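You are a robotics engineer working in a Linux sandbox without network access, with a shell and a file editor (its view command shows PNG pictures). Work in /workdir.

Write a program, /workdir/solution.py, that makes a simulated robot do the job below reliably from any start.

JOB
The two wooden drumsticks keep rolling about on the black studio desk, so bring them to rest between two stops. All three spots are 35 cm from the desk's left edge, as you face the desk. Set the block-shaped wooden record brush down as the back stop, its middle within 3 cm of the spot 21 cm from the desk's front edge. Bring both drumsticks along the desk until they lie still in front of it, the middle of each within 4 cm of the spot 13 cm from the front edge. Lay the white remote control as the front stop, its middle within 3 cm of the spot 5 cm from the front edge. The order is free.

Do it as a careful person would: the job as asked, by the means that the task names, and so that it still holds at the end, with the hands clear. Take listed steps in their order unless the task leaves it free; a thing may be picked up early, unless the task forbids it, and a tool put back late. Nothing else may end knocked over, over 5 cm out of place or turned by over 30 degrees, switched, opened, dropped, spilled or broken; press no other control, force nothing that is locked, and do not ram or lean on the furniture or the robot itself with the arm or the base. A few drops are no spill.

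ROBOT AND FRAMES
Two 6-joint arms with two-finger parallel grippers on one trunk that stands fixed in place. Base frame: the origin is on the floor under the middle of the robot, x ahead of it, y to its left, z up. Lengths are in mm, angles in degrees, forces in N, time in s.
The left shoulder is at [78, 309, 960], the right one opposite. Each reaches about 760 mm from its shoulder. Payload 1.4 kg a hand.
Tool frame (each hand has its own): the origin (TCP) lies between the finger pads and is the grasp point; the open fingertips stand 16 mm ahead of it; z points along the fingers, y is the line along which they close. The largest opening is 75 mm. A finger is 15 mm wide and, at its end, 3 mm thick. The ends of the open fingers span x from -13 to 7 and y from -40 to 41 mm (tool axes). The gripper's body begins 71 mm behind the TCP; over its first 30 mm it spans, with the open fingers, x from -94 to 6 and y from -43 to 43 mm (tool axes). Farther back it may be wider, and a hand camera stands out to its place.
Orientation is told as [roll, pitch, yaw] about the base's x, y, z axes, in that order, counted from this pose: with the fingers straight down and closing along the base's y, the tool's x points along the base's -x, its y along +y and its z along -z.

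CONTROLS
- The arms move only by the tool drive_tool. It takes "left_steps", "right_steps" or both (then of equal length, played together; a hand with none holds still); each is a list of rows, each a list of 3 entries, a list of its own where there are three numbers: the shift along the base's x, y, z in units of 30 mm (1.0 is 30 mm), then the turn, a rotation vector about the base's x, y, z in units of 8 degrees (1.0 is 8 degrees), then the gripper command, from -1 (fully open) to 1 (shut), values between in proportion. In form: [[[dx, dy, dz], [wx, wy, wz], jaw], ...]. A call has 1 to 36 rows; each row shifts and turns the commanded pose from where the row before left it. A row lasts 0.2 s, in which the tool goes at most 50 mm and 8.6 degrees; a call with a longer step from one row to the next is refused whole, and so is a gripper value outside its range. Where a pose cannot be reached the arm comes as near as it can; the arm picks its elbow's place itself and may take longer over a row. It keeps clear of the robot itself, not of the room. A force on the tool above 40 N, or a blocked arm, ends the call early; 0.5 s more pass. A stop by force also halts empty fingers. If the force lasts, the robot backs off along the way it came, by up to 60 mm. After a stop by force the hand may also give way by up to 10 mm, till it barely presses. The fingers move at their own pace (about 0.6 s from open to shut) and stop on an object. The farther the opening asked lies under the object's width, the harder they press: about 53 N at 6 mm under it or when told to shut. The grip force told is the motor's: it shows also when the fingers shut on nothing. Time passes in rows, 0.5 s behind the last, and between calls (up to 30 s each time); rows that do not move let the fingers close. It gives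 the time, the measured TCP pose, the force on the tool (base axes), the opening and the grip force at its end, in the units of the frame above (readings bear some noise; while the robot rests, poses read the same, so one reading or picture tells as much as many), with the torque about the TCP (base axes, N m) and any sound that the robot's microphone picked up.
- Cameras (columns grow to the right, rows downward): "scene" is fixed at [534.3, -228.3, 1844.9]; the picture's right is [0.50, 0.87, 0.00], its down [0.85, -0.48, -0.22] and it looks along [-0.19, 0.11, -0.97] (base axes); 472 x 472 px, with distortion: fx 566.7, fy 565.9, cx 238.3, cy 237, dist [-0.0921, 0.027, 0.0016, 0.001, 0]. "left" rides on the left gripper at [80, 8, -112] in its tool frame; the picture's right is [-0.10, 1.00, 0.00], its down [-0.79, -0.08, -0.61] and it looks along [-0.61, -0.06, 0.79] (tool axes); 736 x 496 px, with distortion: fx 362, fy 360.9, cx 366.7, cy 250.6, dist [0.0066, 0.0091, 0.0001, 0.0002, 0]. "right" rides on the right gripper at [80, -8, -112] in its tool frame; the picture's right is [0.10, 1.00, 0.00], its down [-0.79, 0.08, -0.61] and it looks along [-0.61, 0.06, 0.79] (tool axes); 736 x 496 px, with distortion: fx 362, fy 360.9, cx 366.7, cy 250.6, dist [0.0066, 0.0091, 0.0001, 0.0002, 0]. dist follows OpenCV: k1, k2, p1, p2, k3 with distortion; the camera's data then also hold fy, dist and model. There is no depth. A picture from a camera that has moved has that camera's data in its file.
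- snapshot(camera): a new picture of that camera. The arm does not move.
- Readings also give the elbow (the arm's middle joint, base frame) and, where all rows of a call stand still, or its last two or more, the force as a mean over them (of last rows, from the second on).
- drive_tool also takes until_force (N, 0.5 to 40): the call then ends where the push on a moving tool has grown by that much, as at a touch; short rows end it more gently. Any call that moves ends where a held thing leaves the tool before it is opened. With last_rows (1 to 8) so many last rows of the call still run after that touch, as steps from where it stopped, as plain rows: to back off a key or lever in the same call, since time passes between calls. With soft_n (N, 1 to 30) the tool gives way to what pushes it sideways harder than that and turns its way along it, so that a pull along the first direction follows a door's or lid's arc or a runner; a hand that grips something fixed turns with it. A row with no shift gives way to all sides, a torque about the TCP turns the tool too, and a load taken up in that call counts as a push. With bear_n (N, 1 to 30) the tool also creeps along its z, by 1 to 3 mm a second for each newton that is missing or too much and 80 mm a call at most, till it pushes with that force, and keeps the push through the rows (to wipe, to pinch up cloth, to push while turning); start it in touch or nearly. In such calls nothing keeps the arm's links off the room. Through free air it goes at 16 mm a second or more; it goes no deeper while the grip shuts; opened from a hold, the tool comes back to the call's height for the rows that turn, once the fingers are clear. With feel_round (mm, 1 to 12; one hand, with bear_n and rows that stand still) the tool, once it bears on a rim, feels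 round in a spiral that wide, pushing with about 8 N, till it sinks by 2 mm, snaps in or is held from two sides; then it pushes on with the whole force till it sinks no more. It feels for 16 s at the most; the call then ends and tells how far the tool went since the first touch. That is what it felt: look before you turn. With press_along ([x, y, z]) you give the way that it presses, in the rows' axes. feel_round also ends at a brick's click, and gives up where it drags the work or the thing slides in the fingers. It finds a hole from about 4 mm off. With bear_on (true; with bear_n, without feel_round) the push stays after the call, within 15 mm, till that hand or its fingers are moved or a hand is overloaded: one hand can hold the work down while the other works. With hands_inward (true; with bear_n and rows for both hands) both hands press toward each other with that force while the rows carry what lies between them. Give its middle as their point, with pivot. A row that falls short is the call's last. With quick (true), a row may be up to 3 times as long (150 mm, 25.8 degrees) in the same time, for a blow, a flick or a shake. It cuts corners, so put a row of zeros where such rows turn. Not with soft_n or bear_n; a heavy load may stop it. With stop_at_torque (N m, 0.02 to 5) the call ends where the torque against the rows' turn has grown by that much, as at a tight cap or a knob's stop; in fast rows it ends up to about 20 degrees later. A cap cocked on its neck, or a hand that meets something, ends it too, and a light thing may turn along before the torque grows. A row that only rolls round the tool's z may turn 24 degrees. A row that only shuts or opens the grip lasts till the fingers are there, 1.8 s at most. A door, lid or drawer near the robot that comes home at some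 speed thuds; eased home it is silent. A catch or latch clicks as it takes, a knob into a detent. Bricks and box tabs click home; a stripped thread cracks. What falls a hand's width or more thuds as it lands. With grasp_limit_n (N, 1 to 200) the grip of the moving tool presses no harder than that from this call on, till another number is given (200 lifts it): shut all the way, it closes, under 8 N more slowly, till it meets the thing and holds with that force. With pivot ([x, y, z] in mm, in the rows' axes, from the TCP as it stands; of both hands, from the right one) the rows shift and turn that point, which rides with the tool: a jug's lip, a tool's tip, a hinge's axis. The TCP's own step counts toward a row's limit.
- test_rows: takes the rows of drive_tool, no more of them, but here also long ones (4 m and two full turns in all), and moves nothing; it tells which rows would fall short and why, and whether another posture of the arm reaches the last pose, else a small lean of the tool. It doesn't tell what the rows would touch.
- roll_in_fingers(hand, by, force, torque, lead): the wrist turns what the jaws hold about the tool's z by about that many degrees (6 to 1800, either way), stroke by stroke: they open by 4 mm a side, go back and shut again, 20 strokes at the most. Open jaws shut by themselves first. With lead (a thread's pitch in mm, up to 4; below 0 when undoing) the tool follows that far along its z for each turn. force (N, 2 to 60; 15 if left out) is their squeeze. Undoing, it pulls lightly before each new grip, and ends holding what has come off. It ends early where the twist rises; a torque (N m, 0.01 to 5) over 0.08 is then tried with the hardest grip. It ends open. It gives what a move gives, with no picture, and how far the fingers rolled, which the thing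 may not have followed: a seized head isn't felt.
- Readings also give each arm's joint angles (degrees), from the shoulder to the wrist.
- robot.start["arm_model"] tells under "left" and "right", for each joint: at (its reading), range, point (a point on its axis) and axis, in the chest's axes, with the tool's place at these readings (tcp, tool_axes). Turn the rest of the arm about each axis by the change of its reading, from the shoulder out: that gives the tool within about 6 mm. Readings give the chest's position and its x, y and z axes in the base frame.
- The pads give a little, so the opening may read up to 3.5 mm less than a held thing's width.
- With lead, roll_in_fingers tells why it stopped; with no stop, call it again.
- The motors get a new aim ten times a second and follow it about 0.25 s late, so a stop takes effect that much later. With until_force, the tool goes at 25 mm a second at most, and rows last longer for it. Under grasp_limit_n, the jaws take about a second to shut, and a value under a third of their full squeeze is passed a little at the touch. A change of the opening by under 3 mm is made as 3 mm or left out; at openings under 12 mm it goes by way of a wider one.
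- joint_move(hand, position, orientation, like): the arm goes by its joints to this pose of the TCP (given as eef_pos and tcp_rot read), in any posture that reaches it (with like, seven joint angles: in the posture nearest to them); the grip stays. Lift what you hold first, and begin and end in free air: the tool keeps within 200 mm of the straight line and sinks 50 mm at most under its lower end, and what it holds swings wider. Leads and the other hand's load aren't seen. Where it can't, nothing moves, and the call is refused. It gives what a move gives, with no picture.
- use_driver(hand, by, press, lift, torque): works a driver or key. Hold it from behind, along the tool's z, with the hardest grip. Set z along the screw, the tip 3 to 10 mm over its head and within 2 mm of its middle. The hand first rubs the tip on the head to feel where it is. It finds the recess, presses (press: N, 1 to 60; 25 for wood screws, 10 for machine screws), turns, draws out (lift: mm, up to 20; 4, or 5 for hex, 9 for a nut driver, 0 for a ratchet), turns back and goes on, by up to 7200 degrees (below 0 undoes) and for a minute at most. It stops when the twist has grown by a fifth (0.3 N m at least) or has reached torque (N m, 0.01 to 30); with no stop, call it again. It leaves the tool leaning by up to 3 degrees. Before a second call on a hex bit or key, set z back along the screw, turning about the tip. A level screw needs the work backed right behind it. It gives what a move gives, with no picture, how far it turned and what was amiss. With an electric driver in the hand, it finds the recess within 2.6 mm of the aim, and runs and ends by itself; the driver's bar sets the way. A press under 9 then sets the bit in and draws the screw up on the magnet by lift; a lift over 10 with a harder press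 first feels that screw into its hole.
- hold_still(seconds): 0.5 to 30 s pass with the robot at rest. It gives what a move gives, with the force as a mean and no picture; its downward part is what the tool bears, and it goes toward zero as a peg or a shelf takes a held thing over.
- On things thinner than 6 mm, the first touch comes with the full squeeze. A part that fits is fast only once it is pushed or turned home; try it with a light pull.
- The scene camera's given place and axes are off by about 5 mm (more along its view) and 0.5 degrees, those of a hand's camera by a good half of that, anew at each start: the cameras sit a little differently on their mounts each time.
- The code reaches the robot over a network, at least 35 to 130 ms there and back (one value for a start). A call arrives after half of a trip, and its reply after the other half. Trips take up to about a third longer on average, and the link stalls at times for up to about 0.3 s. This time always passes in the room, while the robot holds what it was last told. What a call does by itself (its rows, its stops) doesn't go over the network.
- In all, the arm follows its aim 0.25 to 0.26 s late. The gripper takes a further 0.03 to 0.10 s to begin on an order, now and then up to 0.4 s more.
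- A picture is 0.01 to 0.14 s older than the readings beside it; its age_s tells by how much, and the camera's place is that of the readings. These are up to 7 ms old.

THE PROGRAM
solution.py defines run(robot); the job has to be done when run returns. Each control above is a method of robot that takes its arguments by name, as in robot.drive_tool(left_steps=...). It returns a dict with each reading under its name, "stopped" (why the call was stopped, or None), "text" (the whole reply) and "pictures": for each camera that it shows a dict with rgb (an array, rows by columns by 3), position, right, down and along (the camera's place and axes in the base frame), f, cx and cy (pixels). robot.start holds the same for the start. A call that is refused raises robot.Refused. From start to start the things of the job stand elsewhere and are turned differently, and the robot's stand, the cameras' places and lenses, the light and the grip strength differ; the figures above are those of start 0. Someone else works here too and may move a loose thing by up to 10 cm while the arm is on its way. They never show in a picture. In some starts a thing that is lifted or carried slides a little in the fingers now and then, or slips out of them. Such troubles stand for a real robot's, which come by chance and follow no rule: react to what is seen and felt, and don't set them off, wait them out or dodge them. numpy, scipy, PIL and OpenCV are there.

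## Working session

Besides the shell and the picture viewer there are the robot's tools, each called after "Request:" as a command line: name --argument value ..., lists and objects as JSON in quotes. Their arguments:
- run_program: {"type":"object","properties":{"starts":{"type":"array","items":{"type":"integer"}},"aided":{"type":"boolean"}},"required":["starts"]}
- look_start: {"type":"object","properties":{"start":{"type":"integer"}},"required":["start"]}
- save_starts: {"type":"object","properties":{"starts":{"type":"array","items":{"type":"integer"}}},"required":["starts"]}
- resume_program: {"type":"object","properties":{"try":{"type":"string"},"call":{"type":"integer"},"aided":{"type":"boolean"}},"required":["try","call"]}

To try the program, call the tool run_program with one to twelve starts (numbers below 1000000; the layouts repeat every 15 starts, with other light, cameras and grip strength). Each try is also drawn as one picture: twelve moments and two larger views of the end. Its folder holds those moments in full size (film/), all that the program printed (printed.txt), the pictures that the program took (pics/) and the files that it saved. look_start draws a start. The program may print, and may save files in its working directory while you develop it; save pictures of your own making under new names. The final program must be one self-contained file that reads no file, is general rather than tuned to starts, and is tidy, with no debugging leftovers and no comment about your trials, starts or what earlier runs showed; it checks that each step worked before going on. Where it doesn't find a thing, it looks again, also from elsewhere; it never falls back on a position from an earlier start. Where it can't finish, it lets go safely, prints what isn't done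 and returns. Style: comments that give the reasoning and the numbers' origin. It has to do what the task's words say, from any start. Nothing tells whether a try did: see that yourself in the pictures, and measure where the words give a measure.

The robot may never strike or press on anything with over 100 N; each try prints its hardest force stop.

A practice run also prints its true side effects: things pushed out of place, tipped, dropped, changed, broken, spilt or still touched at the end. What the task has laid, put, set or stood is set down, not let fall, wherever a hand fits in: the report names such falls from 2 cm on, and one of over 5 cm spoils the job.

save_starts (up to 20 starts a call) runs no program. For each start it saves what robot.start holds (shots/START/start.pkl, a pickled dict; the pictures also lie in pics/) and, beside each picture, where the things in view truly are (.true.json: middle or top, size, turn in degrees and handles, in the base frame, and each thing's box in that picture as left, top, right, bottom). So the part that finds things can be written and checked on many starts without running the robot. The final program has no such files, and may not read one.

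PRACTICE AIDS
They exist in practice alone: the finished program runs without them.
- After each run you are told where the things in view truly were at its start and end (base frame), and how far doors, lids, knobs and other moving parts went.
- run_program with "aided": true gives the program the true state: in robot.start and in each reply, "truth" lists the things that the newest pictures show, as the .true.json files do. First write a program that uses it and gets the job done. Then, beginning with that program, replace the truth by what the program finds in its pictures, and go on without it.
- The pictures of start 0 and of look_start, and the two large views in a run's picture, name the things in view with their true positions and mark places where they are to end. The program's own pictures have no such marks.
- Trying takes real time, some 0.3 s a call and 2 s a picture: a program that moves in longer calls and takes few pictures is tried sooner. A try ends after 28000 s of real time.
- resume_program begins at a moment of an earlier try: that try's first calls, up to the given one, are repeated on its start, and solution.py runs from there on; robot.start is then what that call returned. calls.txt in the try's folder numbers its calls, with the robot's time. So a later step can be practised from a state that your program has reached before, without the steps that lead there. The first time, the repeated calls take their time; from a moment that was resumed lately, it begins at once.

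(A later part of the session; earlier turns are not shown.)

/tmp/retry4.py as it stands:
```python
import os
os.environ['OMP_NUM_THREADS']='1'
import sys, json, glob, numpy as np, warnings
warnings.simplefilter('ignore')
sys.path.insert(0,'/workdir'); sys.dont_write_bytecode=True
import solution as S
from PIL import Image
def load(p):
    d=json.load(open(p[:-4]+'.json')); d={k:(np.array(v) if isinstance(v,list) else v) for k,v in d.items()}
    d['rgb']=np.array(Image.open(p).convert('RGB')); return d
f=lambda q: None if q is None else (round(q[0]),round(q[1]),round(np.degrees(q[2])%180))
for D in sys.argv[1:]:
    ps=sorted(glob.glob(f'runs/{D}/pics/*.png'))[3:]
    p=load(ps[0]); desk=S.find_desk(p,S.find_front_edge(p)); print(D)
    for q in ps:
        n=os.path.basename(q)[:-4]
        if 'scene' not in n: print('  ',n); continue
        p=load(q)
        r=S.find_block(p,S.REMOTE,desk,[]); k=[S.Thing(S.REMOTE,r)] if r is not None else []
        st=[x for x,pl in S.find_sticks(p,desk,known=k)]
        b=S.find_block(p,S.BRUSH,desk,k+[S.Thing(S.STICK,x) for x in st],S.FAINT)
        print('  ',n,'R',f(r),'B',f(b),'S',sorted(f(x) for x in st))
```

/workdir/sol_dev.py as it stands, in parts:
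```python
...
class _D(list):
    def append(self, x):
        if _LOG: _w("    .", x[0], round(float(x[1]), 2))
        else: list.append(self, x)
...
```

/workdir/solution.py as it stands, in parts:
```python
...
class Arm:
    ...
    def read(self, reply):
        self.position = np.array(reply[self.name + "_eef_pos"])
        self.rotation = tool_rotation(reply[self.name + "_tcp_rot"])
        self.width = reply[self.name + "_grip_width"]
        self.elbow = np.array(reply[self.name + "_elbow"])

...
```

View /workdir/runs/030_start1045/film.png

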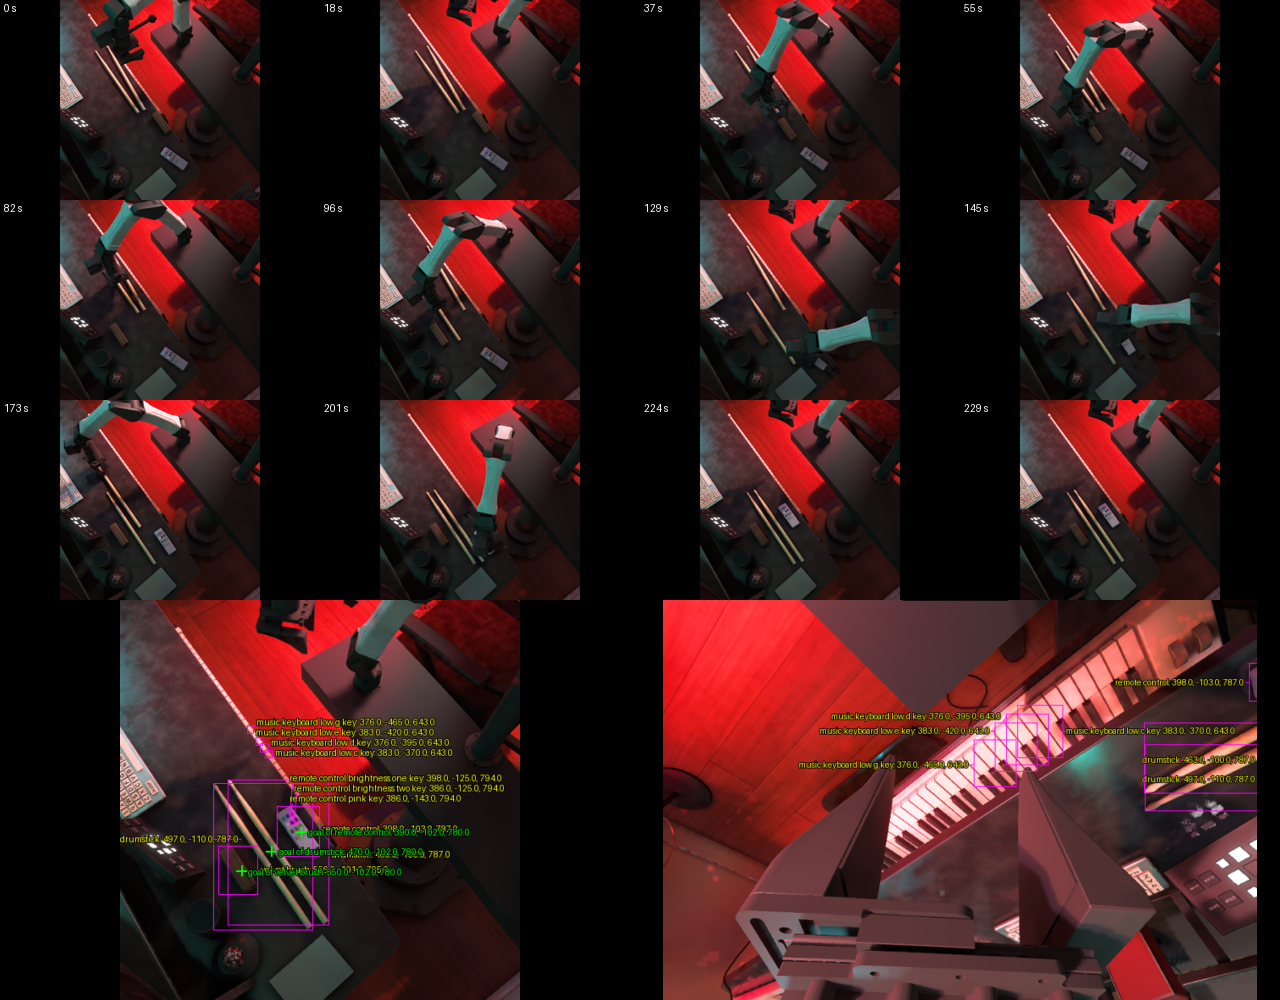

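Request:
run_program --starts '[1043,1044,1046,1047,1048,1049,1050,1060,1075]' --aided false

```text
start 1043: the program ran to its end; ended at 198 s after 121 calls; force stops 0; side effects: none; picture: runs/031_start1043/film.png
truly, at the start (base frame, mm): velvet brush middle [494.0, -72.0, 795.0], turned -90.0 degrees; studio desk top [490.0, -520.0, 780.0], turned -90.0 degrees; drumstick middle [430.0, -293.0, 787.0], turned -90.0 degrees; drumstick middle [385.0, -293.0, 787.0], turned -90.0 degrees; remote control middle [388.0, 96.0, 787.0], turned -160.0 degrees; remote control brightness two key middle [385.0, 71.0, 794.0], slid to -0.0 (shut 0.0, open 1.0); remote control pink key middle [391.0, 54.0, 794.0], slid to -0.0 (shut 0.0, open 1.0); remote control brightness five key middle [379.0, 88.0, 794.0], slid to -0.0 (shut 0.0, open 1.0); remote control brightness eight key middle [372.0, 105.0, 794.0], slid to -0.0 (shut 0.0, open 1.0); remote control brightness one key middle [396.0, 75.0, 794.0], slid to -0.0 (shut 0.0, open 1.0); remote control blue key middle [402.0, 58.0, 794.0], slid to -0.0 (shut 0.0, open 1.0); remote control brightness four key middle [389.0, 92.0, 794.0], slid to -0.0 (shut 0.0, open 1.0); remote control brightness seven key middle [383.0, 109.0, 794.0], slid to -0.0 (shut 0.0, open 1.0); remote control white key middle [406.0, 79.0, 794.0], slid to -0.0 (shut 0.0, open 1.0); remote control teal key middle [413.0, 62.0, 794.0], slid to -0.0 (shut 0.0, open 1.0); remote control brightness three key middle [400.0, 96.0, 794.0], slid to -0.0 (shut 0.0, open 1.0)
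truly, at the end (base frame, mm): velvet brush middle [546.0, -50.0, 795.0], turned -88.0 degrees; studio desk top [490.0, -520.0, 780.0], turned -90.0 degrees; drumstick middle [490.0, -55.0, 787.0], turned -90.0 degrees; drumstick middle [455.0, -54.0, 787.0], turned -90.0 degrees; remote control middle [395.0, -59.0, 787.0], turned 180.0 degrees; music keyboard low g key middle [376.0, -415.0, 643.0], turned to -0.0 degrees (shut 0.0, open 4.0); music keyboard low a key middle [376.0, -439.0, 643.0], turned to -0.0 degrees (shut 0.0, open 4.0); music keyboard low d key middle [376.0, -345.0, 643.0], turned to -0.0 degrees (shut 0.0, open 4.0); music keyboard low f key middle [383.0, -390.0, 643.0], turned to -0.0 degrees (shut 0.0, open 4.0); music keyboard low e key middle [383.0, -370.0, 643.0], turned to -0.0 degrees (shut 0.0, open 4.0); music keyboard low b key middle [383.0, -464.0, 643.0], turned to -0.0 degrees (shut 0.0, open 4.0); music keyboard middle c key middle [383.0, -484.0, 643.0], turned to -0.0 degrees (shut 0.0, open 4.0); music keyboard low c key middle [383.0, -320.0, 643.0], turned to -0.0 degrees (shut 0.0, open 4.0); music keyboard middle d key middle [376.0, -509.0, 643.0], turned to -0.0 degrees (shut 0.0, open 4.0); remote control pink key middle [383.0, -99.0, 794.0], slid to -0.0 (shut 0.0, open 1.0); music keyboard low f sharp key middle [415.0, -404.0, 649.0], turned to -0.0 degrees (shut 0.0, open 4.0)
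truly, parts that move: remote control brightness two key slides from 0 (shut) to 1 (open) mm: -0 at the start, -0 to -0 on the way, -0 at the end; remote control pink key slides from 0 (shut) to 1 (open) mm: -0 at the start, -0 to -0 on the way, -0 at the end; remote control brightness five key slides from 0 (shut) to 1 (open) mm: -0 at the start, -0 to -0 on the way, -0 at the end; remote control brightness eight key slides from 0 (shut) to 1 (open) mm: -0 at the start, -0 to -0 on the way, -0 at the end; remote control brightness one key slides from 0 (shut) to 1 (open) mm: -0 at the start, -0 to -0 on the way, -0 at the end; remote control blue key slides from 0 (shut) to 1 (open) mm: -0 at the start, -0 to -0 on the way, -0 at the end; remote control brightness four key slides from 0 (shut) to 1 (open) mm: -0 at the start, -0 to -0 on the way, -0 at the end; remote control brightness seven key slides from 0 (shut) to 1 (open) mm: -0 at the start, -0 to -0 on the way, -0 at the end
Done: record brush 18 mm from its spot.
Done: drumstick 8 mm from its spot.
Done: drumstick 28 mm from its spot.
Done: remote control 10 mm from its spot.

start 1044: the program ran to its end; ended at 223 s after 145 calls; force stops 0; side effects: none; picture: runs/031_start1044/film.png
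truly, at the start (base frame, mm): velvet brush middle [500.0, -79.0, 795.0], turned -90.0 degrees; studio desk top [490.0, -520.0, 780.0], turned -90.0 degrees; drumstick middle [440.0, -275.0, 787.0], turned -86.0 degrees; drumstick middle [385.0, -293.0, 787.0], turned -90.0 degrees; remote control middle [392.0, 220.0, 787.0], turned -160.0 degrees; remote control pink key middle [395.0, 178.0, 794.0], slid to -0.0 (shut 0.0, open 1.0); remote control brightness two key middle [389.0, 195.0, 794.0], slid to -0.0 (shut 0.0, open 1.0); remote control blue key middle [406.0, 182.0, 794.0], slid to -0.0 (shut 0.0, open 1.0); remote control brightness five key middle [383.0, 212.0, 794.0], slid to -0.0 (shut 0.0, open 1.0); remote control brightness one key middle [400.0, 199.0, 794.0], slid to -0.0 (shut 0.0, open 1.0); remote control teal key middle [417.0, 186.0, 794.0], slid to -0.0 (shut 0.0, open 1.0); remote control brightness four key middle [393.0, 216.0, 794.0], slid to -0.0 (shut 0.0, open 1.0); remote control brightness eight key middle [376.0, 229.0, 794.0], slid to -0.0 (shut 0.0, open 1.0); remote control white key middle [410.0, 203.0, 794.0], slid to -0.0 (shut 0.0, open 1.0); remote control brightness seven key middle [387.0, 233.0, 794.0], slid to -0.0 (shut 0.0, open 1.0); remote control brightness three key middle [404.0, 220.0, 794.0], slid to -0.0 (shut 0.0, open 1.0)
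truly, at the end (base frame, mm): velvet brush middle [560.0, -54.0, 795.0], turned -89.0 degrees; studio desk top [490.0, -520.0, 780.0], turned -90.0 degrees; drumstick middle [496.0, -54.0, 787.0], turned -89.0 degrees; drumstick middle [460.0, -54.0, 787.0], turned -90.0 degrees; remote control middle [404.0, -55.0, 787.0], turned 180.0 degrees; music keyboard low g key middle [376.0, -415.0, 643.0], turned to -0.0 degrees (shut 0.0, open 4.0); music keyboard low a key middle [376.0, -439.0, 643.0], turned to -0.0 degrees (shut 0.0, open 4.0); music keyboard low d key middle [376.0, -345.0, 643.0], turned to -0.0 degrees (shut 0.0, open 4.0); music keyboard low f key middle [383.0, -390.0, 643.0], turned to -0.0 degrees (shut 0.0, open 4.0); music keyboard low e key middle [383.0, -370.0, 643.0], turned to -0.0 degrees (shut 0.0, open 4.0); music keyboard low b key middle [383.0, -464.0, 643.0], turned to -0.0 degrees (shut 0.0, open 4.0); music keyboard low c key middle [383.0, -320.0, 643.0], turned to -0.0 degrees (shut 0.0, open 4.0); music keyboard middle c key middle [383.0, -484.0, 643.0], turned to -0.0 degrees (shut 0.0, open 4.0); music keyboard lowest b key middle [383.0, -299.0, 643.0], turned to -0.0 degrees (shut 0.0, open 4.0); music keyboard middle d key middle [376.0, -509.0, 643.0], turned to -0.0 degrees (shut 0.0, open 4.0); music keyboard low f sharp key middle [415.0, -404.0, 649.0], turned to -0.0 degrees (shut 0.0, open 4.0)
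truly, parts that move: remote control pink key slides from 0 (shut) to 1 (open) mm: -0 at the start, -0 to -0 on the way, -0 at the end; remote control brightness two key slides from 0 (shut) to 1 (open) mm: -0 at the start, -0 to -0 on the way, -0 at the end; remote control blue key slides from 0 (shut) to 1 (open) mm: -0 at the start, -0 to -0 on the way, -0 at the end; remote control brightness five key slides from 0 (shut) to 1 (open) mm: -0 at the start, -0 to -0 on the way, -0 at the end; remote control brightness one key slides from 0 (shut) to 1 (open) mm: -0 at the start, -0 to -0 on the way, -0 at the end; remote control teal key slides from 0 (shut) to 1 (open) mm: -0 at the start, -0 to -0 on the way, -0 at the end; remote control brightness four key slides from 0 (shut) to 1 (open) mm: -0 at the start, -0 to -0 on the way, -0 at the end; remote control brightness eight key slides from 0 (shut) to 1 (open) mm: -0 at the start, -0 to -0 on the way, -0 at the end
Moving the remote control: the left arm was stopped: stopped in row 7 (left hand): the held thing left the tool; the commanded pose is now the measured one; looking again.
Done: record brush 4 mm from its spot.
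Done: drumstick 13 mm from its spot.
Done: drumstick 24 mm from its spot.
Done: remote control 1 mm from its spot.

start 1046: the program ran to its end; ended at 208 s after 127 calls; force stops 0; side effects: none; picture: runs/031_start1046/film.png
truly, at the start (base frame, mm): velvet brush middle [513.0, 72.0, 795.0], turned -90.0 degrees; studio desk top [490.0, -520.0, 780.0], turned -90.0 degrees; drumstick middle [430.0, -293.0, 787.0], turned -90.0 degrees; drumstick middle [366.0, -239.0, 787.0], turned 93.0 degrees; remote control middle [378.0, 178.0, 787.0], turned -160.0 degrees; remote control brightness seven key middle [373.0, 191.0, 794.0], slid to -0.0 (shut 0.0, open 1.0); remote control brightness six key middle [384.0, 195.0, 794.0], slid to -0.0 (shut 0.0, open 1.0); remote control brightness eight key middle [362.0, 187.0, 794.0], slid to -0.0 (shut 0.0, open 1.0); remote control brightness four key middle [379.0, 174.0, 794.0], slid to -0.0 (shut 0.0, open 1.0); remote control brightness three key middle [390.0, 178.0, 794.0], slid to -0.0 (shut 0.0, open 1.0); remote control brightness five key middle [369.0, 170.0, 794.0], slid to -0.0 (shut 0.0, open 1.0); remote control brightness one key middle [386.0, 157.0, 794.0], slid to -0.0 (shut 0.0, open 1.0); remote control white key middle [396.0, 161.0, 794.0], slid to -0.0 (shut 0.0, open 1.0); remote control brightness two key middle [375.0, 153.0, 794.0], slid to -0.0 (shut 0.0, open 1.0); remote control blue key middle [392.0, 140.0, 794.0], slid to -0.0 (shut 0.0, open 1.0); remote control teal key middle [403.0, 144.0, 794.0], slid to -0.0 (shut 0.0, open 1.0)
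truly, at the end (base frame, mm): velvet brush middle [554.0, -50.0, 795.0], turned -89.0 degrees; studio desk top [490.0, -520.0, 780.0], turned -90.0 degrees; drumstick middle [492.0, -43.0, 787.0], turned -90.0 degrees; drumstick middle [458.0, -46.0, 787.0], turned 91.0 degrees; remote control middle [396.0, -58.0, 787.0], turned -179.0 degrees; music keyboard low g key middle [376.0, -415.0, 643.0], turned to -0.0 degrees (shut 0.0, open 4.0); music keyboard low a key middle [376.0, -439.0, 643.0], turned to -0.0 degrees (shut 0.0, open 4.0); music keyboard low d key middle [376.0, -345.0, 643.0], turned to -0.0 degrees (shut 0.0, open 4.0); music keyboard low f key middle [383.0, -390.0, 643.0], turned to -0.0 degrees (shut 0.0, open 4.0); music keyboard low e key middle [383.0, -370.0, 643.0], turned to -0.0 degrees (shut 0.0, open 4.0); music keyboard low b key middle [383.0, -464.0, 643.0], turned to -0.0 degrees (shut 0.0, open 4.0); music keyboard low c key middle [383.0, -320.0, 643.0], turned to -0.0 degrees (shut 0.0, open 4.0); music keyboard middle c key middle [383.0, -484.0, 643.0], turned to -0.0 degrees (shut 0.0, open 4.0); music keyboard middle d key middle [376.0, -509.0, 643.0], turned to -0.0 degrees (shut 0.0, open 4.0); remote control pink key middle [385.0, -98.0, 794.0], slid to -0.0 (shut 0.0, open 1.0); music keyboard low f sharp key middle [415.0, -404.0, 649.0], turned to -0.0 degrees (shut 0.0, open 4.0)
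truly, parts that move: remote control brightness seven key slides from 0 (shut) to 1 (open) mm: -0 at the start, -0 to -0 on the way, -0 at the end; remote control brightness six key slides from 0 (shut) to 1 (open) mm: -0 at the start, -0 to -0 on the way, -0 at the end; remote control brightness eight key slides from 0 (shut) to 1 (open) mm: -0 at the start, -0 to -0 on the way, -0 at the end; remote control brightness four key slides from 0 (shut) to 1 (open) mm: -0 at the start, -0 to -0 on the way, -0 at the end; remote control brightness three key slides from 0 (shut) to 1 (open) mm: -0 at the start, -0 to -0 on the way, -0 at the end; remote control brightness five key slides from 0 (shut) to 1 (open) mm: -0 at the start, -0 to -0 on the way, -0 at the end; remote control brightness one key slides from 0 (shut) to 1 (open) mm: -0 at the start, -0 to -0 on the way, -0 at the end; remote control white key slides from 0 (shut) to 1 (open) mm: -0 at the start, -0 to -0 on the way, -0 at the end
Moving the record brush: the record brush is no longer where it was seen; looking again.
Done: record brush 8 mm from its spot.
Done: drumstick 13 mm from its spot.
Done: drumstick 24 mm from its spot.
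Done: remote control 10 mm from its spot.

start 1047: the program ran to its end; ended at 218 s after 139 calls; force stops 0; side effects: none; picture: runs/031_start1047/film.png
truly, at the start (base frame, mm): velvet brush middle [532.0, -41.0, 795.0], turned -90.0 degrees; studio desk top [490.0, -570.0, 780.0], turned -90.0 degrees; drumstick middle [446.0, -315.0, 787.0], turned 83.0 degrees; drumstick middle [385.0, -343.0, 787.0], turned -90.0 degrees; remote control middle [389.0, 139.0, 787.0], turned -160.0 degrees; remote control pink key middle [392.0, 97.0, 794.0], slid to -0.0 (shut 0.0, open 1.0); remote control brightness two key middle [386.0, 114.0, 794.0], slid to -0.0 (shut 0.0, open 1.0); remote control brightness five key middle [380.0, 131.0, 794.0], slid to -0.0 (shut 0.0, open 1.0); remote control blue key middle [403.0, 101.0, 794.0], slid to -0.0 (shut 0.0, open 1.0); remote control brightness one key middle [397.0, 118.0, 794.0], slid to -0.0 (shut 0.0, open 1.0); remote control brightness eight key middle [373.0, 148.0, 794.0], slid to -0.0 (shut 0.0, open 1.0); remote control brightness four key middle [390.0, 135.0, 794.0], slid to -0.0 (shut 0.0, open 1.0); remote control teal key middle [414.0, 105.0, 794.0], slid to -0.0 (shut 0.0, open 1.0); remote control white key middle [407.0, 122.0, 794.0], slid to -0.0 (shut 0.0, open 1.0); remote control brightness seven key middle [384.0, 152.0, 794.0], slid to -0.0 (shut 0.0, open 1.0); remote control brightness three key middle [401.0, 139.0, 794.0], slid to -0.0 (shut 0.0, open 1.0)
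truly, at the end (base frame, mm): velvet brush middle [553.0, -93.0, 795.0], turned -90.0 degrees; studio desk top [490.0, -570.0, 780.0], turned -90.0 degrees; drumstick middle [491.0, -108.0, 787.0], turned 90.0 degrees; drumstick middle [461.0, -116.0, 787.0], turned -90.0 degrees; remote control middle [398.0, -102.0, 787.0], turned 179.0 degrees; remote control pink key middle [386.0, -142.0, 794.0], slid to -0.0 (shut 0.0, open 1.0); remote control blue key middle [398.0, -142.0, 794.0], slid to -0.0 (shut 0.0, open 1.0); remote control brightness two key middle [386.0, -124.0, 794.0], slid to -0.0 (shut 0.0, open 1.0); remote control teal key middle [409.0, -142.0, 794.0], slid to -0.0 (shut 0.0, open 1.0); remote control brightness one key middle [398.0, -124.0, 794.0], slid to -0.0 (shut 0.0, open 1.0); music keyboard low d key middle [376.0, -395.0, 643.0], turned to -0.0 degrees (shut 0.0, open 4.0); remote control brightness five key middle [387.0, -106.0, 794.0], slid to -0.0 (shut 0.0, open 1.0); remote control white key middle [409.0, -124.0, 794.0], slid to -0.0 (shut 0.0, open 1.0); music keyboard low c key middle [383.0, -370.0, 643.0], turned to -0.0 degrees (shut 0.0, open 4.0); music keyboard lowest a key middle [376.0, -324.0, 643.0], turned to -0.0 degrees (shut 0.0, open 4.0); music keyboard low e key middle [383.0, -420.0, 643.0], turned to -0.0 degrees (shut 0.0, open 4.0)
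truly, parts that move: remote control pink key slides from 0 (shut) to 1 (open) mm: -0 at the start, -0 to -0 on the way, -0 at the end; remote control brightness two key slides from 0 (shut) to 1 (open) mm: -0 at the start, -0 to -0 on the way, -0 at the end; remote control brightness five key slides from 0 (shut) to 1 (open) mm: -0 at the start, -0 to -0 on the way, -0 at the end; remote control blue key slides from 0 (shut) to 1 (open) mm: -0 at the start, -0 to -0 on the way, -0 at the end; remote control brightness one key slides from 0 (shut) to 1 (open) mm: -0 at the start, -0 to -0 on the way, -0 at the end; remote control brightness eight key slides from 0 (shut) to 1 (open) mm: -0 at the start, -0 to -0 on the way, -0 at the end; remote control brightness four key slides from 0 (shut) to 1 (open) mm: -0 at the start, -0 to -0 on the way, -0 at the end; remote control teal key slides from 0 (shut) to 1 (open) mm: -0 at the start, -0 to -0 on the way, -0 at the end
Moving the record brush: the record brush is no longer where it was seen; looking again.
Done: record brush 14 mm from its spot.
Done: drumstick 10 mm from its spot.
Done: drumstick 25 mm from its spot.
Done: remote control 6 mm from its spot.

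start 1048: the program ran to its end; ended at 225 s after 148 calls; force stops 0; side effects: none; picture: runs/031_start1048/film.png
truly, at the start (base frame, mm): velvet brush middle [473.0, 67.0, 795.0], turned -90.0 degrees; studio desk top [490.0, -520.0, 780.0], turned -90.0 degrees; drumstick middle [439.0, -253.0, 787.0], turned 98.0 degrees; drumstick middle [385.0, -293.0, 787.0], turned -90.0 degrees; remote control middle [379.0, 146.0, 787.0], turned -160.0 degrees; music keyboard lowest d sharp key middle [415.0, -192.0, 649.0], turned to -0.0 degrees (shut 0.0, open 4.0); music keyboard lowest e key middle [383.0, -205.0, 643.0], turned to -0.0 degrees (shut 0.0, open 4.0); music keyboard lowest d key middle [376.0, -180.0, 643.0], turned to -0.0 degrees (shut 0.0, open 4.0); music keyboard lowest f key middle [383.0, -226.0, 643.0], turned to -0.0 degrees (shut 0.0, open 4.0); music keyboard lowest f sharp key middle [415.0, -239.0, 649.0], turned to -0.0 degrees (shut 0.0, open 4.0); music keyboard lowest g key middle [376.0, -251.0, 643.0], turned to -0.0 degrees (shut 0.0, open 4.0); music keyboard lowest c sharp key middle [415.0, -169.0, 649.0], turned to -0.0 degrees (shut 0.0, open 4.0); music keyboard lowest g sharp key middle [415.0, -263.0, 649.0], turned to -0.0 degrees (shut 0.0, open 4.0); music keyboard lowest c key middle [383.0, -155.0, 643.0], turned to -0.0 degrees (shut 0.0, open 4.0); music keyboard lowest a key middle [376.0, -274.0, 643.0], turned to -0.0 degrees (shut 0.0, open 4.0); remote control brightness six key middle [385.0, 163.0, 794.0], slid to -0.0 (shut 0.0, open 1.0)
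truly, at the end (base frame, mm): velvet brush middle [559.0, -58.0, 795.0], turned -91.0 degrees; studio desk top [490.0, -520.0, 780.0], turned -90.0 degrees; drumstick middle [496.0, -58.0, 787.0], turned 90.0 degrees; drumstick middle [459.0, -60.0, 787.0], turned -90.0 degrees; remote control middle [400.0, -63.0, 787.0], turned -179.0 degrees; music keyboard low g key middle [376.0, -415.0, 643.0], turned to -0.0 degrees (shut 0.0, open 4.0); music keyboard low a key middle [376.0, -439.0, 643.0], turned to -0.0 degrees (shut 0.0, open 4.0); music keyboard low d key middle [376.0, -345.0, 643.0], turned to -0.0 degrees (shut 0.0, open 4.0); music keyboard low f key middle [383.0, -390.0, 643.0], turned to -0.0 degrees (shut 0.0, open 4.0); music keyboard low e key middle [383.0, -370.0, 643.0], turned to -0.0 degrees (shut 0.0, open 4.0); music keyboard low b key middle [383.0, -464.0, 643.0], turned to -0.0 degrees (shut 0.0, open 4.0); music keyboard low c key middle [383.0, -320.0, 643.0], turned to -0.0 degrees (shut 0.0, open 4.0); remote control pink key middle [389.0, -103.0, 794.0], slid to -0.0 (shut 0.0, open 1.0); music keyboard middle c key middle [383.0, -484.0, 643.0], turned to -0.0 degrees (shut 0.0, open 4.0); music keyboard middle d key middle [376.0, -509.0, 643.0], turned to -0.0 degrees (shut 0.0, open 4.0); music keyboard lowest b key middle [383.0, -299.0, 643.0], turned to -0.0 degrees (shut 0.0, open 4.0)
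truly, parts that move: music keyboard lowest d sharp key turns from 0 (shut) to 4 (open) degrees: -0 at the start, -0 to -0 on the way, -0 at the end; music keyboard lowest e key turns from 0 (shut) to 4 (open) degrees: -0 at the start, -0 to -0 on the way, -0 at the end; music keyboard lowest d key turns from 0 (shut) to 4 (open) degrees: -0 at the start, -0 to -0 on the way, -0 at the end; music keyboard lowest f key turns from 0 (shut) to 4 (open) degrees: -0 at the start, -0 to -0 on the way, -0 at the end; music keyboard lowest f sharp key turns from 0 (shut) to 4 (open) degrees: -0 at the start, -0 to -0 on the way, -0 at the end; music keyboard lowest g key turns from 0 (shut) to 4 (open) degrees: -0 at the start, -0 to -0 on the way, -0 at the end; music keyboard lowest c sharp key turns from 0 (shut) to 4 (open) degrees: -0 at the start, -0 to -0 on the way, -0 at the end; music keyboard lowest g sharp key turns from 0 (shut) to 4 (open) degrees: -0 at the start, -0 to -0 on the way, -0 at the end
Done: record brush 5 mm from its spot.
Done: drumstick 13 mm from its spot.
Done: drumstick 24 mm from its spot.
Done: remote control 4 mm from its spot.

start 1049: the program ran to its end; ended at 250 s after 164 calls; force stops 0; side effects: none; picture: runs/031_start1049/film.png
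truly, at the start (base frame, mm): velvet brush middle [473.0, -85.0, 795.0], turned -90.0 degrees; studio desk top [490.0, -520.0, 780.0], turned -90.0 degrees; drumstick middle [430.0, -293.0, 787.0], turned -90.0 degrees; drumstick middle [384.0, -257.0, 787.0], turned 89.0 degrees; remote control middle [410.0, 183.0, 787.0], turned -160.0 degrees; remote control pink key middle [413.0, 141.0, 794.0], slid to -0.0 (shut 0.0, open 1.0); remote control brightness two key middle [407.0, 158.0, 794.0], slid to -0.0 (shut 0.0, open 1.0); remote control blue key middle [424.0, 145.0, 794.0], slid to -0.0 (shut 0.0, open 1.0); remote control brightness five key middle [401.0, 175.0, 794.0], slid to -0.0 (shut 0.0, open 1.0); remote control brightness one key middle [418.0, 162.0, 794.0], slid to -0.0 (shut 0.0, open 1.0); remote control brightness eight key middle [394.0, 192.0, 794.0], slid to -0.0 (shut 0.0, open 1.0); remote control brightness four key middle [411.0, 179.0, 794.0], slid to -0.0 (shut 0.0, open 1.0); remote control teal key middle [435.0, 149.0, 794.0], slid to -0.0 (shut 0.0, open 1.0); remote control white key middle [428.0, 166.0, 794.0], slid to -0.0 (shut 0.0, open 1.0); remote control brightness seven key middle [405.0, 196.0, 794.0], slid to -0.0 (shut 0.0, open 1.0); remote control brightness three key middle [422.0, 183.0, 794.0], slid to -0.0 (shut 0.0, open 1.0)
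truly, at the end (base frame, mm): velvet brush middle [553.0, -58.0, 795.0], turned -92.0 degrees; studio desk top [490.0, -520.0, 780.0], turned -90.0 degrees; drumstick middle [487.0, -58.0, 787.0], turned -89.0 degrees; drumstick middle [453.0, -58.0, 787.0], turned 91.0 degrees; remote control middle [392.0, -59.0, 787.0], turned -180.0 degrees; music keyboard low g key middle [376.0, -415.0, 643.0], turned to -0.0 degrees (shut 0.0, open 4.0); music keyboard low a key middle [376.0, -439.0, 643.0], turned to -0.0 degrees (shut 0.0, open 4.0); music keyboard low f key middle [383.0, -390.0, 643.0], turned to -0.0 degrees (shut 0.0, open 4.0); music keyboard low d key middle [376.0, -345.0, 643.0], turned to -0.0 degrees (shut 0.0, open 4.0); music keyboard low e key middle [383.0, -370.0, 643.0], turned to -0.0 degrees (shut 0.0, open 4.0); music keyboard low b key middle [383.0, -464.0, 643.0], turned to -0.0 degrees (shut 0.0, open 4.0); music keyboard middle c key middle [383.0, -484.0, 643.0], turned to -0.0 degrees (shut 0.0, open 4.0); remote control pink key middle [380.0, -99.0, 794.0], slid to -0.0 (shut 0.0, open 1.0); music keyboard low c key middle [383.0, -320.0, 643.0], turned to -0.0 degrees (shut 0.0, open 4.0); music keyboard middle d key middle [376.0, -509.0, 643.0], turned to -0.0 degrees (shut 0.0, open 4.0); music keyboard low f sharp key middle [415.0, -404.0, 649.0], turned to -0.0 degrees (shut 0.0, open 4.0)
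truly, parts that move: remote control pink key slides from 0 (shut) to 1 (open) mm: -0 at the start, -0 to -0 on the way, -0 at the end; remote control brightness two key slides from 0 (shut) to 1 (open) mm: -0 at the start, -0 to -0 on the way, -0 at the end; remote control blue key slides from 0 (shut) to 1 (open) mm: -0 at the start, -0 to -0 on the way, -0 at the end; remote control brightness five key slides from 0 (shut) to 1 (open) mm: -0 at the start, -0 to -0 on the way, -0 at the end; remote control brightness one key slides from 0 (shut) to 1 (open) mm: -0 at the start, -0 to -0 on the way, -0 at the end; remote control brightness eight key slides from 0 (shut) to 1 (open) mm: -0 at the start, -0 to -0 on the way, -0 at the end; remote control brightness four key slides from 0 (shut) to 1 (open) mm: -0 at the start, -0 to -0 on the way, -0 at the end; remote control teal key slides from 0 (shut) to 1 (open) mm: -0 at the start, -0 to -0 on the way, -0 at the end
Moving the record brush: the record brush is no longer where it was seen; looking again.
Done: record brush 9 mm from its spot.
Done: drumstick 6 mm from its spot.
Done: drumstick 30 mm from its spot.
Done: remote control 11 mm from its spot.

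start 1050: the program ran to its end; ended at 240 s after 155 calls; force stops 0; side effects: none; picture: runs/031_start1050/film.png
truly, at the start (base frame, mm): velvet brush middle [530.0, 21.0, 795.0], turned -90.0 degrees; studio desk top [490.0, -520.0, 780.0], turned -90.0 degrees; drumstick middle [430.0, -293.0, 787.0], turned -90.0 degrees; drumstick middle [385.0, -293.0, 787.0], turned -90.0 degrees; remote control middle [414.0, 173.0, 787.0], turned -160.0 degrees; music keyboard lowest e key middle [383.0, -205.0, 643.0], turned to -0.0 degrees (shut 0.0, open 4.0); music keyboard lowest f key middle [383.0, -226.0, 643.0], turned to -0.0 degrees (shut 0.0, open 4.0); music keyboard lowest d key middle [376.0, -180.0, 643.0], turned to -0.0 degrees (shut 0.0, open 4.0); music keyboard lowest g key middle [376.0, -251.0, 643.0], turned to -0.0 degrees (shut 0.0, open 4.0); music keyboard lowest d sharp key middle [415.0, -192.0, 649.0], turned to -0.0 degrees (shut 0.0, open 4.0); music keyboard lowest f sharp key middle [415.0, -239.0, 649.0], turned to -0.0 degrees (shut 0.0, open 4.0); music keyboard lowest c sharp key middle [415.0, -169.0, 649.0], turned to -0.0 degrees (shut 0.0, open 4.0); music keyboard lowest g sharp key middle [415.0, -263.0, 649.0], turned to -0.0 degrees (shut 0.0, open 4.0); music keyboard lowest a key middle [376.0, -274.0, 643.0], turned to -0.0 degrees (shut 0.0, open 4.0); remote control brightness eight key middle [398.0, 182.0, 794.0], slid to -0.0 (shut 0.0, open 1.0); music keyboard lowest c key middle [383.0, -155.0, 643.0], turned to -0.0 degrees (shut 0.0, open 4.0)
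truly, at the end (base frame, mm): velvet brush middle [551.0, -45.0, 795.0], turned -90.0 degrees; studio desk top [490.0, -520.0, 780.0], turned -90.0 degrees; drumstick middle [493.0, -48.0, 787.0], turned -89.0 degrees; drumstick middle [457.0, -51.0, 787.0], turned -90.0 degrees; remote control middle [402.0, -47.0, 787.0], turned 180.0 degrees; music keyboard low g key middle [376.0, -415.0, 643.0], turned to -0.0 degrees (shut 0.0, open 4.0); music keyboard low a key middle [376.0, -439.0, 643.0], turned to -0.0 degrees (shut 0.0, open 4.0); music keyboard low d key middle [376.0, -345.0, 643.0], turned to -0.0 degrees (shut 0.0, open 4.0); music keyboard low f key middle [383.0, -390.0, 643.0], turned to -0.0 degrees (shut 0.0, open 4.0); music keyboard low e key middle [383.0, -370.0, 643.0], turned to -0.0 degrees (shut 0.0, open 4.0); music keyboard low b key middle [383.0, -464.0, 643.0], turned to -0.0 degrees (shut 0.0, open 4.0); music keyboard low c key middle [383.0, -320.0, 643.0], turned to -0.0 degrees (shut 0.0, open 4.0); music keyboard middle c key middle [383.0, -484.0, 643.0], turned to -0.0 degrees (shut 0.0, open 4.0); music keyboard middle d key middle [376.0, -509.0, 643.0], turned to -0.0 degrees (shut 0.0, open 4.0); music keyboard low f sharp key middle [415.0, -404.0, 649.0], turned to -0.0 degrees (shut 0.0, open 4.0); music keyboard lowest b key middle [383.0, -299.0, 643.0], turned to -0.0 degrees (shut 0.0, open 4.0)
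truly, parts that move: music keyboard lowest e key turns from 0 (shut) to 4 (open) degrees: -0 at the start, -0 to -0 on the way, -0 at the end; music keyboard lowest f key turns from 0 (shut) to 4 (open) degrees: -0 at the start, -0 to -0 on the way, -0 at the end; music keyboard lowest d key turns from 0 (shut) to 4 (open) degrees: -0 at the start, -0 to -0 on the way, -0 at the end; music keyboard lowest g key turns from 0 (shut) to 4 (open) degrees: -0 at the start, -0 to -0 on the way, -0 at the end; music keyboard lowest d sharp key turns from 0 (shut) to 4 (open) degrees: -0 at the start, -0 to -0 on the way, -0 at the end; music keyboard lowest f sharp key turns from 0 (shut) to 4 (open) degrees: -0 at the start, -0 to -0 on the way, -0 at the end; music keyboard lowest c sharp key turns from 0 (shut) to 4 (open) degrees: -0 at the start, -0 to -0 on the way, -0 at the end; music keyboard lowest g sharp key turns from 0 (shut) to 4 (open) degrees: -0 at the start, -0 to -0 on the way, -0 at the end
Moving the remote control: the remote control is no longer where it was seen; looking again.
Done: record brush 11 mm from its spot.
Done: drumstick 12 mm from its spot.
Done: drumstick 25 mm from its spot.
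Done: remote control 2 mm from its spot.

start 1060: the program ran to its end; ended at 226 s after 143 calls; force stops 0; side effects: none; picture: runs/031_start1060/film.png
truly, at the start (base frame, mm): velvet brush middle [373.0, -40.0, 795.0], turned -90.0 degrees; studio desk top [490.0, -570.0, 780.0], turned -90.0 degrees; drumstick middle [430.0, -342.0, 787.0], turned -90.0 degrees; drumstick middle [383.0, -335.0, 787.0], turned -95.0 degrees; remote control middle [417.0, 120.0, 787.0], turned -160.0 degrees; remote control brightness five key middle [408.0, 112.0, 794.0], slid to -0.0 (shut 0.0, open 1.0); remote control brightness two key middle [414.0, 95.0, 794.0], slid to -0.0 (shut 0.0, open 1.0); remote control brightness eight key middle [401.0, 129.0, 794.0], slid to -0.0 (shut 0.0, open 1.0); remote control pink key middle [420.0, 78.0, 794.0], slid to -0.0 (shut 0.0, open 1.0); remote control brightness four key middle [418.0, 116.0, 794.0], slid to -0.0 (shut 0.0, open 1.0); remote control brightness one key middle [425.0, 99.0, 794.0], slid to -0.0 (shut 0.0, open 1.0); remote control brightness seven key middle [412.0, 133.0, 794.0], slid to -0.0 (shut 0.0, open 1.0); remote control blue key middle [431.0, 82.0, 794.0], slid to -0.0 (shut 0.0, open 1.0); remote control brightness three key middle [429.0, 120.0, 794.0], slid to -0.0 (shut 0.0, open 1.0); remote control white key middle [435.0, 103.0, 794.0], slid to -0.0 (shut 0.0, open 1.0); remote control brightness six key middle [423.0, 137.0, 794.0], slid to -0.0 (shut 0.0, open 1.0)
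truly, at the end (base frame, mm): velvet brush middle [560.0, -104.0, 795.0], turned -91.0 degrees; studio desk top [490.0, -570.0, 780.0], turned -90.0 degrees; drumstick middle [491.0, -105.0, 787.0], turned -89.0 degrees; drumstick middle [457.0, -104.0, 787.0], turned -90.0 degrees; remote control middle [397.0, -102.0, 787.0], turned -180.0 degrees; remote control pink key middle [386.0, -142.0, 794.0], slid to -0.0 (shut 0.0, open 1.0); remote control blue key middle [397.0, -142.0, 794.0], slid to -0.0 (shut 0.0, open 1.0); remote control brightness two key middle [386.0, -124.0, 794.0], slid to -0.0 (shut 0.0, open 1.0); remote control teal key middle [409.0, -142.0, 794.0], slid to -0.0 (shut 0.0, open 1.0); remote control brightness one key middle [397.0, -124.0, 794.0], slid to -0.0 (shut 0.0, open 1.0); music keyboard low d key middle [376.0, -395.0, 643.0], turned to -0.0 degrees (shut 0.0, open 4.0); music keyboard low e key middle [383.0, -420.0, 643.0], turned to -0.0 degrees (shut 0.0, open 4.0); music keyboard low c key middle [383.0, -370.0, 643.0], turned to -0.0 degrees (shut 0.0, open 4.0); music keyboard low g key middle [376.0, -465.0, 643.0], turned to -0.0 degrees (shut 0.0, open 4.0); remote control brightness five key middle [386.0, -106.0, 794.0], slid to -0.0 (shut 0.0, open 1.0); music keyboard low f key middle [383.0, -440.0, 643.0], turned to -0.0 degrees (shut 0.0, open 4.0)
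truly, parts that move: remote control brightness five key slides from 0 (shut) to 1 (open) mm: -0 at the start, -0 to -0 on the way, -0 at the end; remote control brightness two key slides from 0 (shut) to 1 (open) mm: -0 at the start, -0 to -0 on the way, -0 at the end; remote control brightness eight key slides from 0 (shut) to 1 (open) mm: -0 at the start, -0 to -0 on the way, -0 at the end; remote control pink key slides from 0 (shut) to 1 (open) mm: -0 at the start, -0 to -0 on the way, -0 at the end; remote control brightness four key slides from 0 (shut) to 1 (open) mm: -0 at the start, -0 to -0 on the way, -0 at the end; remote control brightness one key slides from 0 (shut) to 1 (open) mm: -0 at the start, -0 to -0 on the way, -0 at the end; remote control brightness seven key slides from 0 (shut) to 1 (open) mm: -0 at the start, -0 to -0 on the way, -0 at the end; remote control blue key slides from 0 (shut) to 1 (open) mm: -0 at the start, -0 to -0 on the way, -0 at the end
Done: record brush 1 mm from its spot.
Done: drumstick 11 mm from its spot.
Done: drumstick 24 mm from its spot.
Done: remote control 5 mm from its spot.

start 1075: the program ran to its end; ended at 230 s after 149 calls; force stops 0; side effects: none; picture: runs/031_start1075/film.png
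truly, at the start (base frame, mm): velvet brush middle [373.0, -40.0, 795.0], turned -90.0 degrees; studio desk top [490.0, -570.0, 780.0], turned -90.0 degrees; drumstick middle [430.0, -343.0, 787.0], turned -90.0 degrees; drumstick middle [383.0, -336.0, 787.0], turned -95.0 degrees; remote control middle [417.0, 120.0, 787.0], turned -160.0 degrees; remote control brightness two key middle [414.0, 95.0, 794.0], slid to -0.0 (shut 0.0, open 1.0); remote control brightness five key middle [408.0, 112.0, 794.0], slid to -0.0 (shut 0.0, open 1.0); remote control pink key middle [420.0, 78.0, 794.0], slid to -0.0 (shut 0.0, open 1.0); remote control brightness eight key middle [401.0, 129.0, 794.0], slid to -0.0 (shut 0.0, open 1.0); remote control brightness one key middle [425.0, 99.0, 794.0], slid to -0.0 (shut 0.0, open 1.0); remote control brightness four key middle [418.0, 116.0, 794.0], slid to -0.0 (shut 0.0, open 1.0); remote control blue key middle [431.0, 82.0, 794.0], slid to -0.0 (shut 0.0, open 1.0); remote control white key middle [435.0, 103.0, 794.0], slid to -0.0 (shut 0.0, open 1.0); remote control brightness three key middle [429.0, 120.0, 794.0], slid to -0.0 (shut 0.0, open 1.0); remote control teal key middle [442.0, 86.0, 794.0], slid to -0.0 (shut 0.0, open 1.0); music keyboard lowest f sharp key middle [415.0, -289.0, 649.0], turned to -0.0 degrees (shut 0.0, open 4.0)
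truly, at the end (base frame, mm): velvet brush middle [561.0, -104.0, 795.0], turned -92.0 degrees; studio desk top [490.0, -570.0, 780.0], turned -90.0 degrees; drumstick middle [494.0, -106.0, 787.0], turned -90.0 degrees; drumstick middle [458.0, -106.0, 787.0], turned -90.0 degrees; remote control middle [401.0, -107.0, 787.0], turned 180.0 degrees; remote control pink key middle [389.0, -147.0, 794.0], slid to -0.0 (shut 0.0, open 1.0); remote control blue key middle [400.0, -147.0, 794.0], slid to -0.0 (shut 0.0, open 1.0); remote control brightness two key middle [389.0, -129.0, 794.0], slid to -0.0 (shut 0.0, open 1.0); remote control teal key middle [412.0, -147.0, 794.0], slid to -0.0 (shut 0.0, open 1.0); remote control brightness one key middle [400.0, -129.0, 794.0], slid to -0.0 (shut 0.0, open 1.0); music keyboard low d key middle [376.0, -395.0, 643.0], turned to -0.0 degrees (shut 0.0, open 4.0); music keyboard low e key middle [383.0, -420.0, 643.0], turned to -0.0 degrees (shut 0.0, open 4.0); music keyboard low c key middle [383.0, -370.0, 643.0], turned to -0.0 degrees (shut 0.0, open 4.0); music keyboard low g key middle [376.0, -465.0, 643.0], turned to -0.0 degrees (shut 0.0, open 4.0); remote control brightness five key middle [389.0, -111.0, 794.0], slid to -0.0 (shut 0.0, open 1.0); remote control white key middle [412.0, -129.0, 794.0], slid to -0.0 (shut 0.0, open 1.0)
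truly, parts that move: remote control brightness two key slides from 0 (shut) to 1 (open) mm: -0 at the start, -0 to -0 on the way, -0 at the end; remote control brightness five key slides from 0 (shut) to 1 (open) mm: -0 at the start, -0 to -0 on the way, -0 at the end; remote control pink key slides from 0 (shut) to 1 (open) mm: -0 at the start, -0 to -0 on the way, -0 at the end; remote control brightness eight key slides from 0 (shut) to 1 (open) mm: -0 at the start, -0 to -0 on the way, -0 at the end; remote control brightness one key slides from 0 (shut) to 1 (open) mm: -0 at the start, -0 to -0 on the way, -0 at the end; remote control brightness four key slides from 0 (shut) to 1 (open) mm: -0 at the start, -0 to -0 on the way, -0 at the end; remote control blue key slides from 0 (shut) to 1 (open) mm: -0 at the start, -0 to -0 on the way, -0 at the end; remote control white key slides from 0 (shut) to 1 (open) mm: -0 at the start, -0 to -0 on the way, -0 at the end
Done: record brush 5 mm from its spot.
Done: drumstick 11 mm from its spot.
Done: drumstick 26 mm from its spot.
Done: remote control 4 mm from its spot.
```

```bash
cd /workdir
python3 - <<'E'
import glob, numpy as np, cv2
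from PIL import Image
tiles=[]
for D in sorted(glob.glob('runs/03[01]_start*'),key=lambda d:d[-4:]):
    ps=sorted(glob.glob(D+'/pics/*_scene.png'))
    a,b=(np.array(Image.open(p).convert('RGB')) for p in (ps[1],ps[-1]))
    print(D[-4:],np.round(b.mean((0,1))/a.mean((0,1)),2))
    t=np.hstack([cv2.resize((255*(x/255.)**0.7).astype(np.uint8),(250,250),interpolation=cv2.INTER_AREA) for x in (a,b)])
    cv2.putText(t,D[-4:],(5,20),0,0.7,(255,255,0),2); tiles.append(np.pad(t,((0,4),(0,8),(0,0))))
while len(tiles)%3: tiles.append(tiles[0]*0)
Image.fromarray(np.vstack([np.hstack(tiles[i:i+3]) for i in range(0,len(tiles),3)])).save('/tmp/ends.png')
E
python3 /tmp/retry4.py 031_start1046 031_start1047 > /tmp/a.txt & python3 /tmp/retry4.py 031_start1049 031_start1050 > /tmp/b.txt; wait
for f in /tmp/a.txt /tmp/b.txt; do python3 - $f <<'E'
import sys
L=open(sys.argv[1]).read().splitlines()
for i,l in enumerate(L):
    if l.startswith('031'): print(l)
    elif 'scene' not in l and 'scene' in L[i-1] and i+1<len(L) and 'scene' in L[i+1]: print(*L[i-1:i+2],sep='\n')
E
done; md5sum solution.py clean_v4.py; grep -nE "DBG|open\(|pickle|truth" solution.py
```

```text
1036 [1.03 1.04 1.04]
1037 [1.01 1.01 1.01]
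1038 [1.02 1.01 1.01]
1039 [1.05 1.07 1.07]
1040 [1.05 1.06 1.06]
1041 [1.02 1.02 1.02]
1042 [1.01 1.01 1.01]
1043 [1.02 1.02 1.02]
1044 [1.01 1.01 1.01]
1045 [0.98 0.98 0.98]
1046 [0.99 0.98 0.98]
1047 [1.04 1.05 1.05]
1048 [1.04 1.06 1.06]
1049 [1.05 1.06 1.06]
1050 [1.03 1.03 1.03]
1060 [1.03 1.05 1.05]
1075 [1.02 1.03 1.04]
031_start1046
   015_scene R (369, 174, 110) B (504, 67, 90) S [(356, -251, 93), (421, -303, 90)]
   018_right
   022_scene R (369, 173, 110) B (534, -11, 90) S [(355, -251, 93), (421, -303, 90)]
031_start1047
   016_scene R (389, 148, 110) B (530, -33, 88) S [(382, -336, 90), (444, -309, 83)]
   019_right
   023_scene R (389, 148, 110) B (472, -21, 83) S [(382, -336, 90), (444, -309, 83)]
031_start1049
   015_scene R (409, 170, 110) B (473, -98, 91) S [(384, -270, 89), (431, -304, 90)]
   018_right
   022_scene R (409, 170, 110) B (571, -108, 93) S [(384, -270, 89), (431, -304, 90)]
031_start1050
   141_scene R (413, 105, 90) B (559, -37, 90) S [(464, -40, 90), (501, -37, 90)]
   143_left
   148_scene R (413, 105, 90) B (559, -37, 89) S [(464, -40, 90), (501, -37, 90)]
770a564eb3266912fa075eaf023c9335  solution.py
770a564eb3266912fa075eaf023c9335  clean_v4.py
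```

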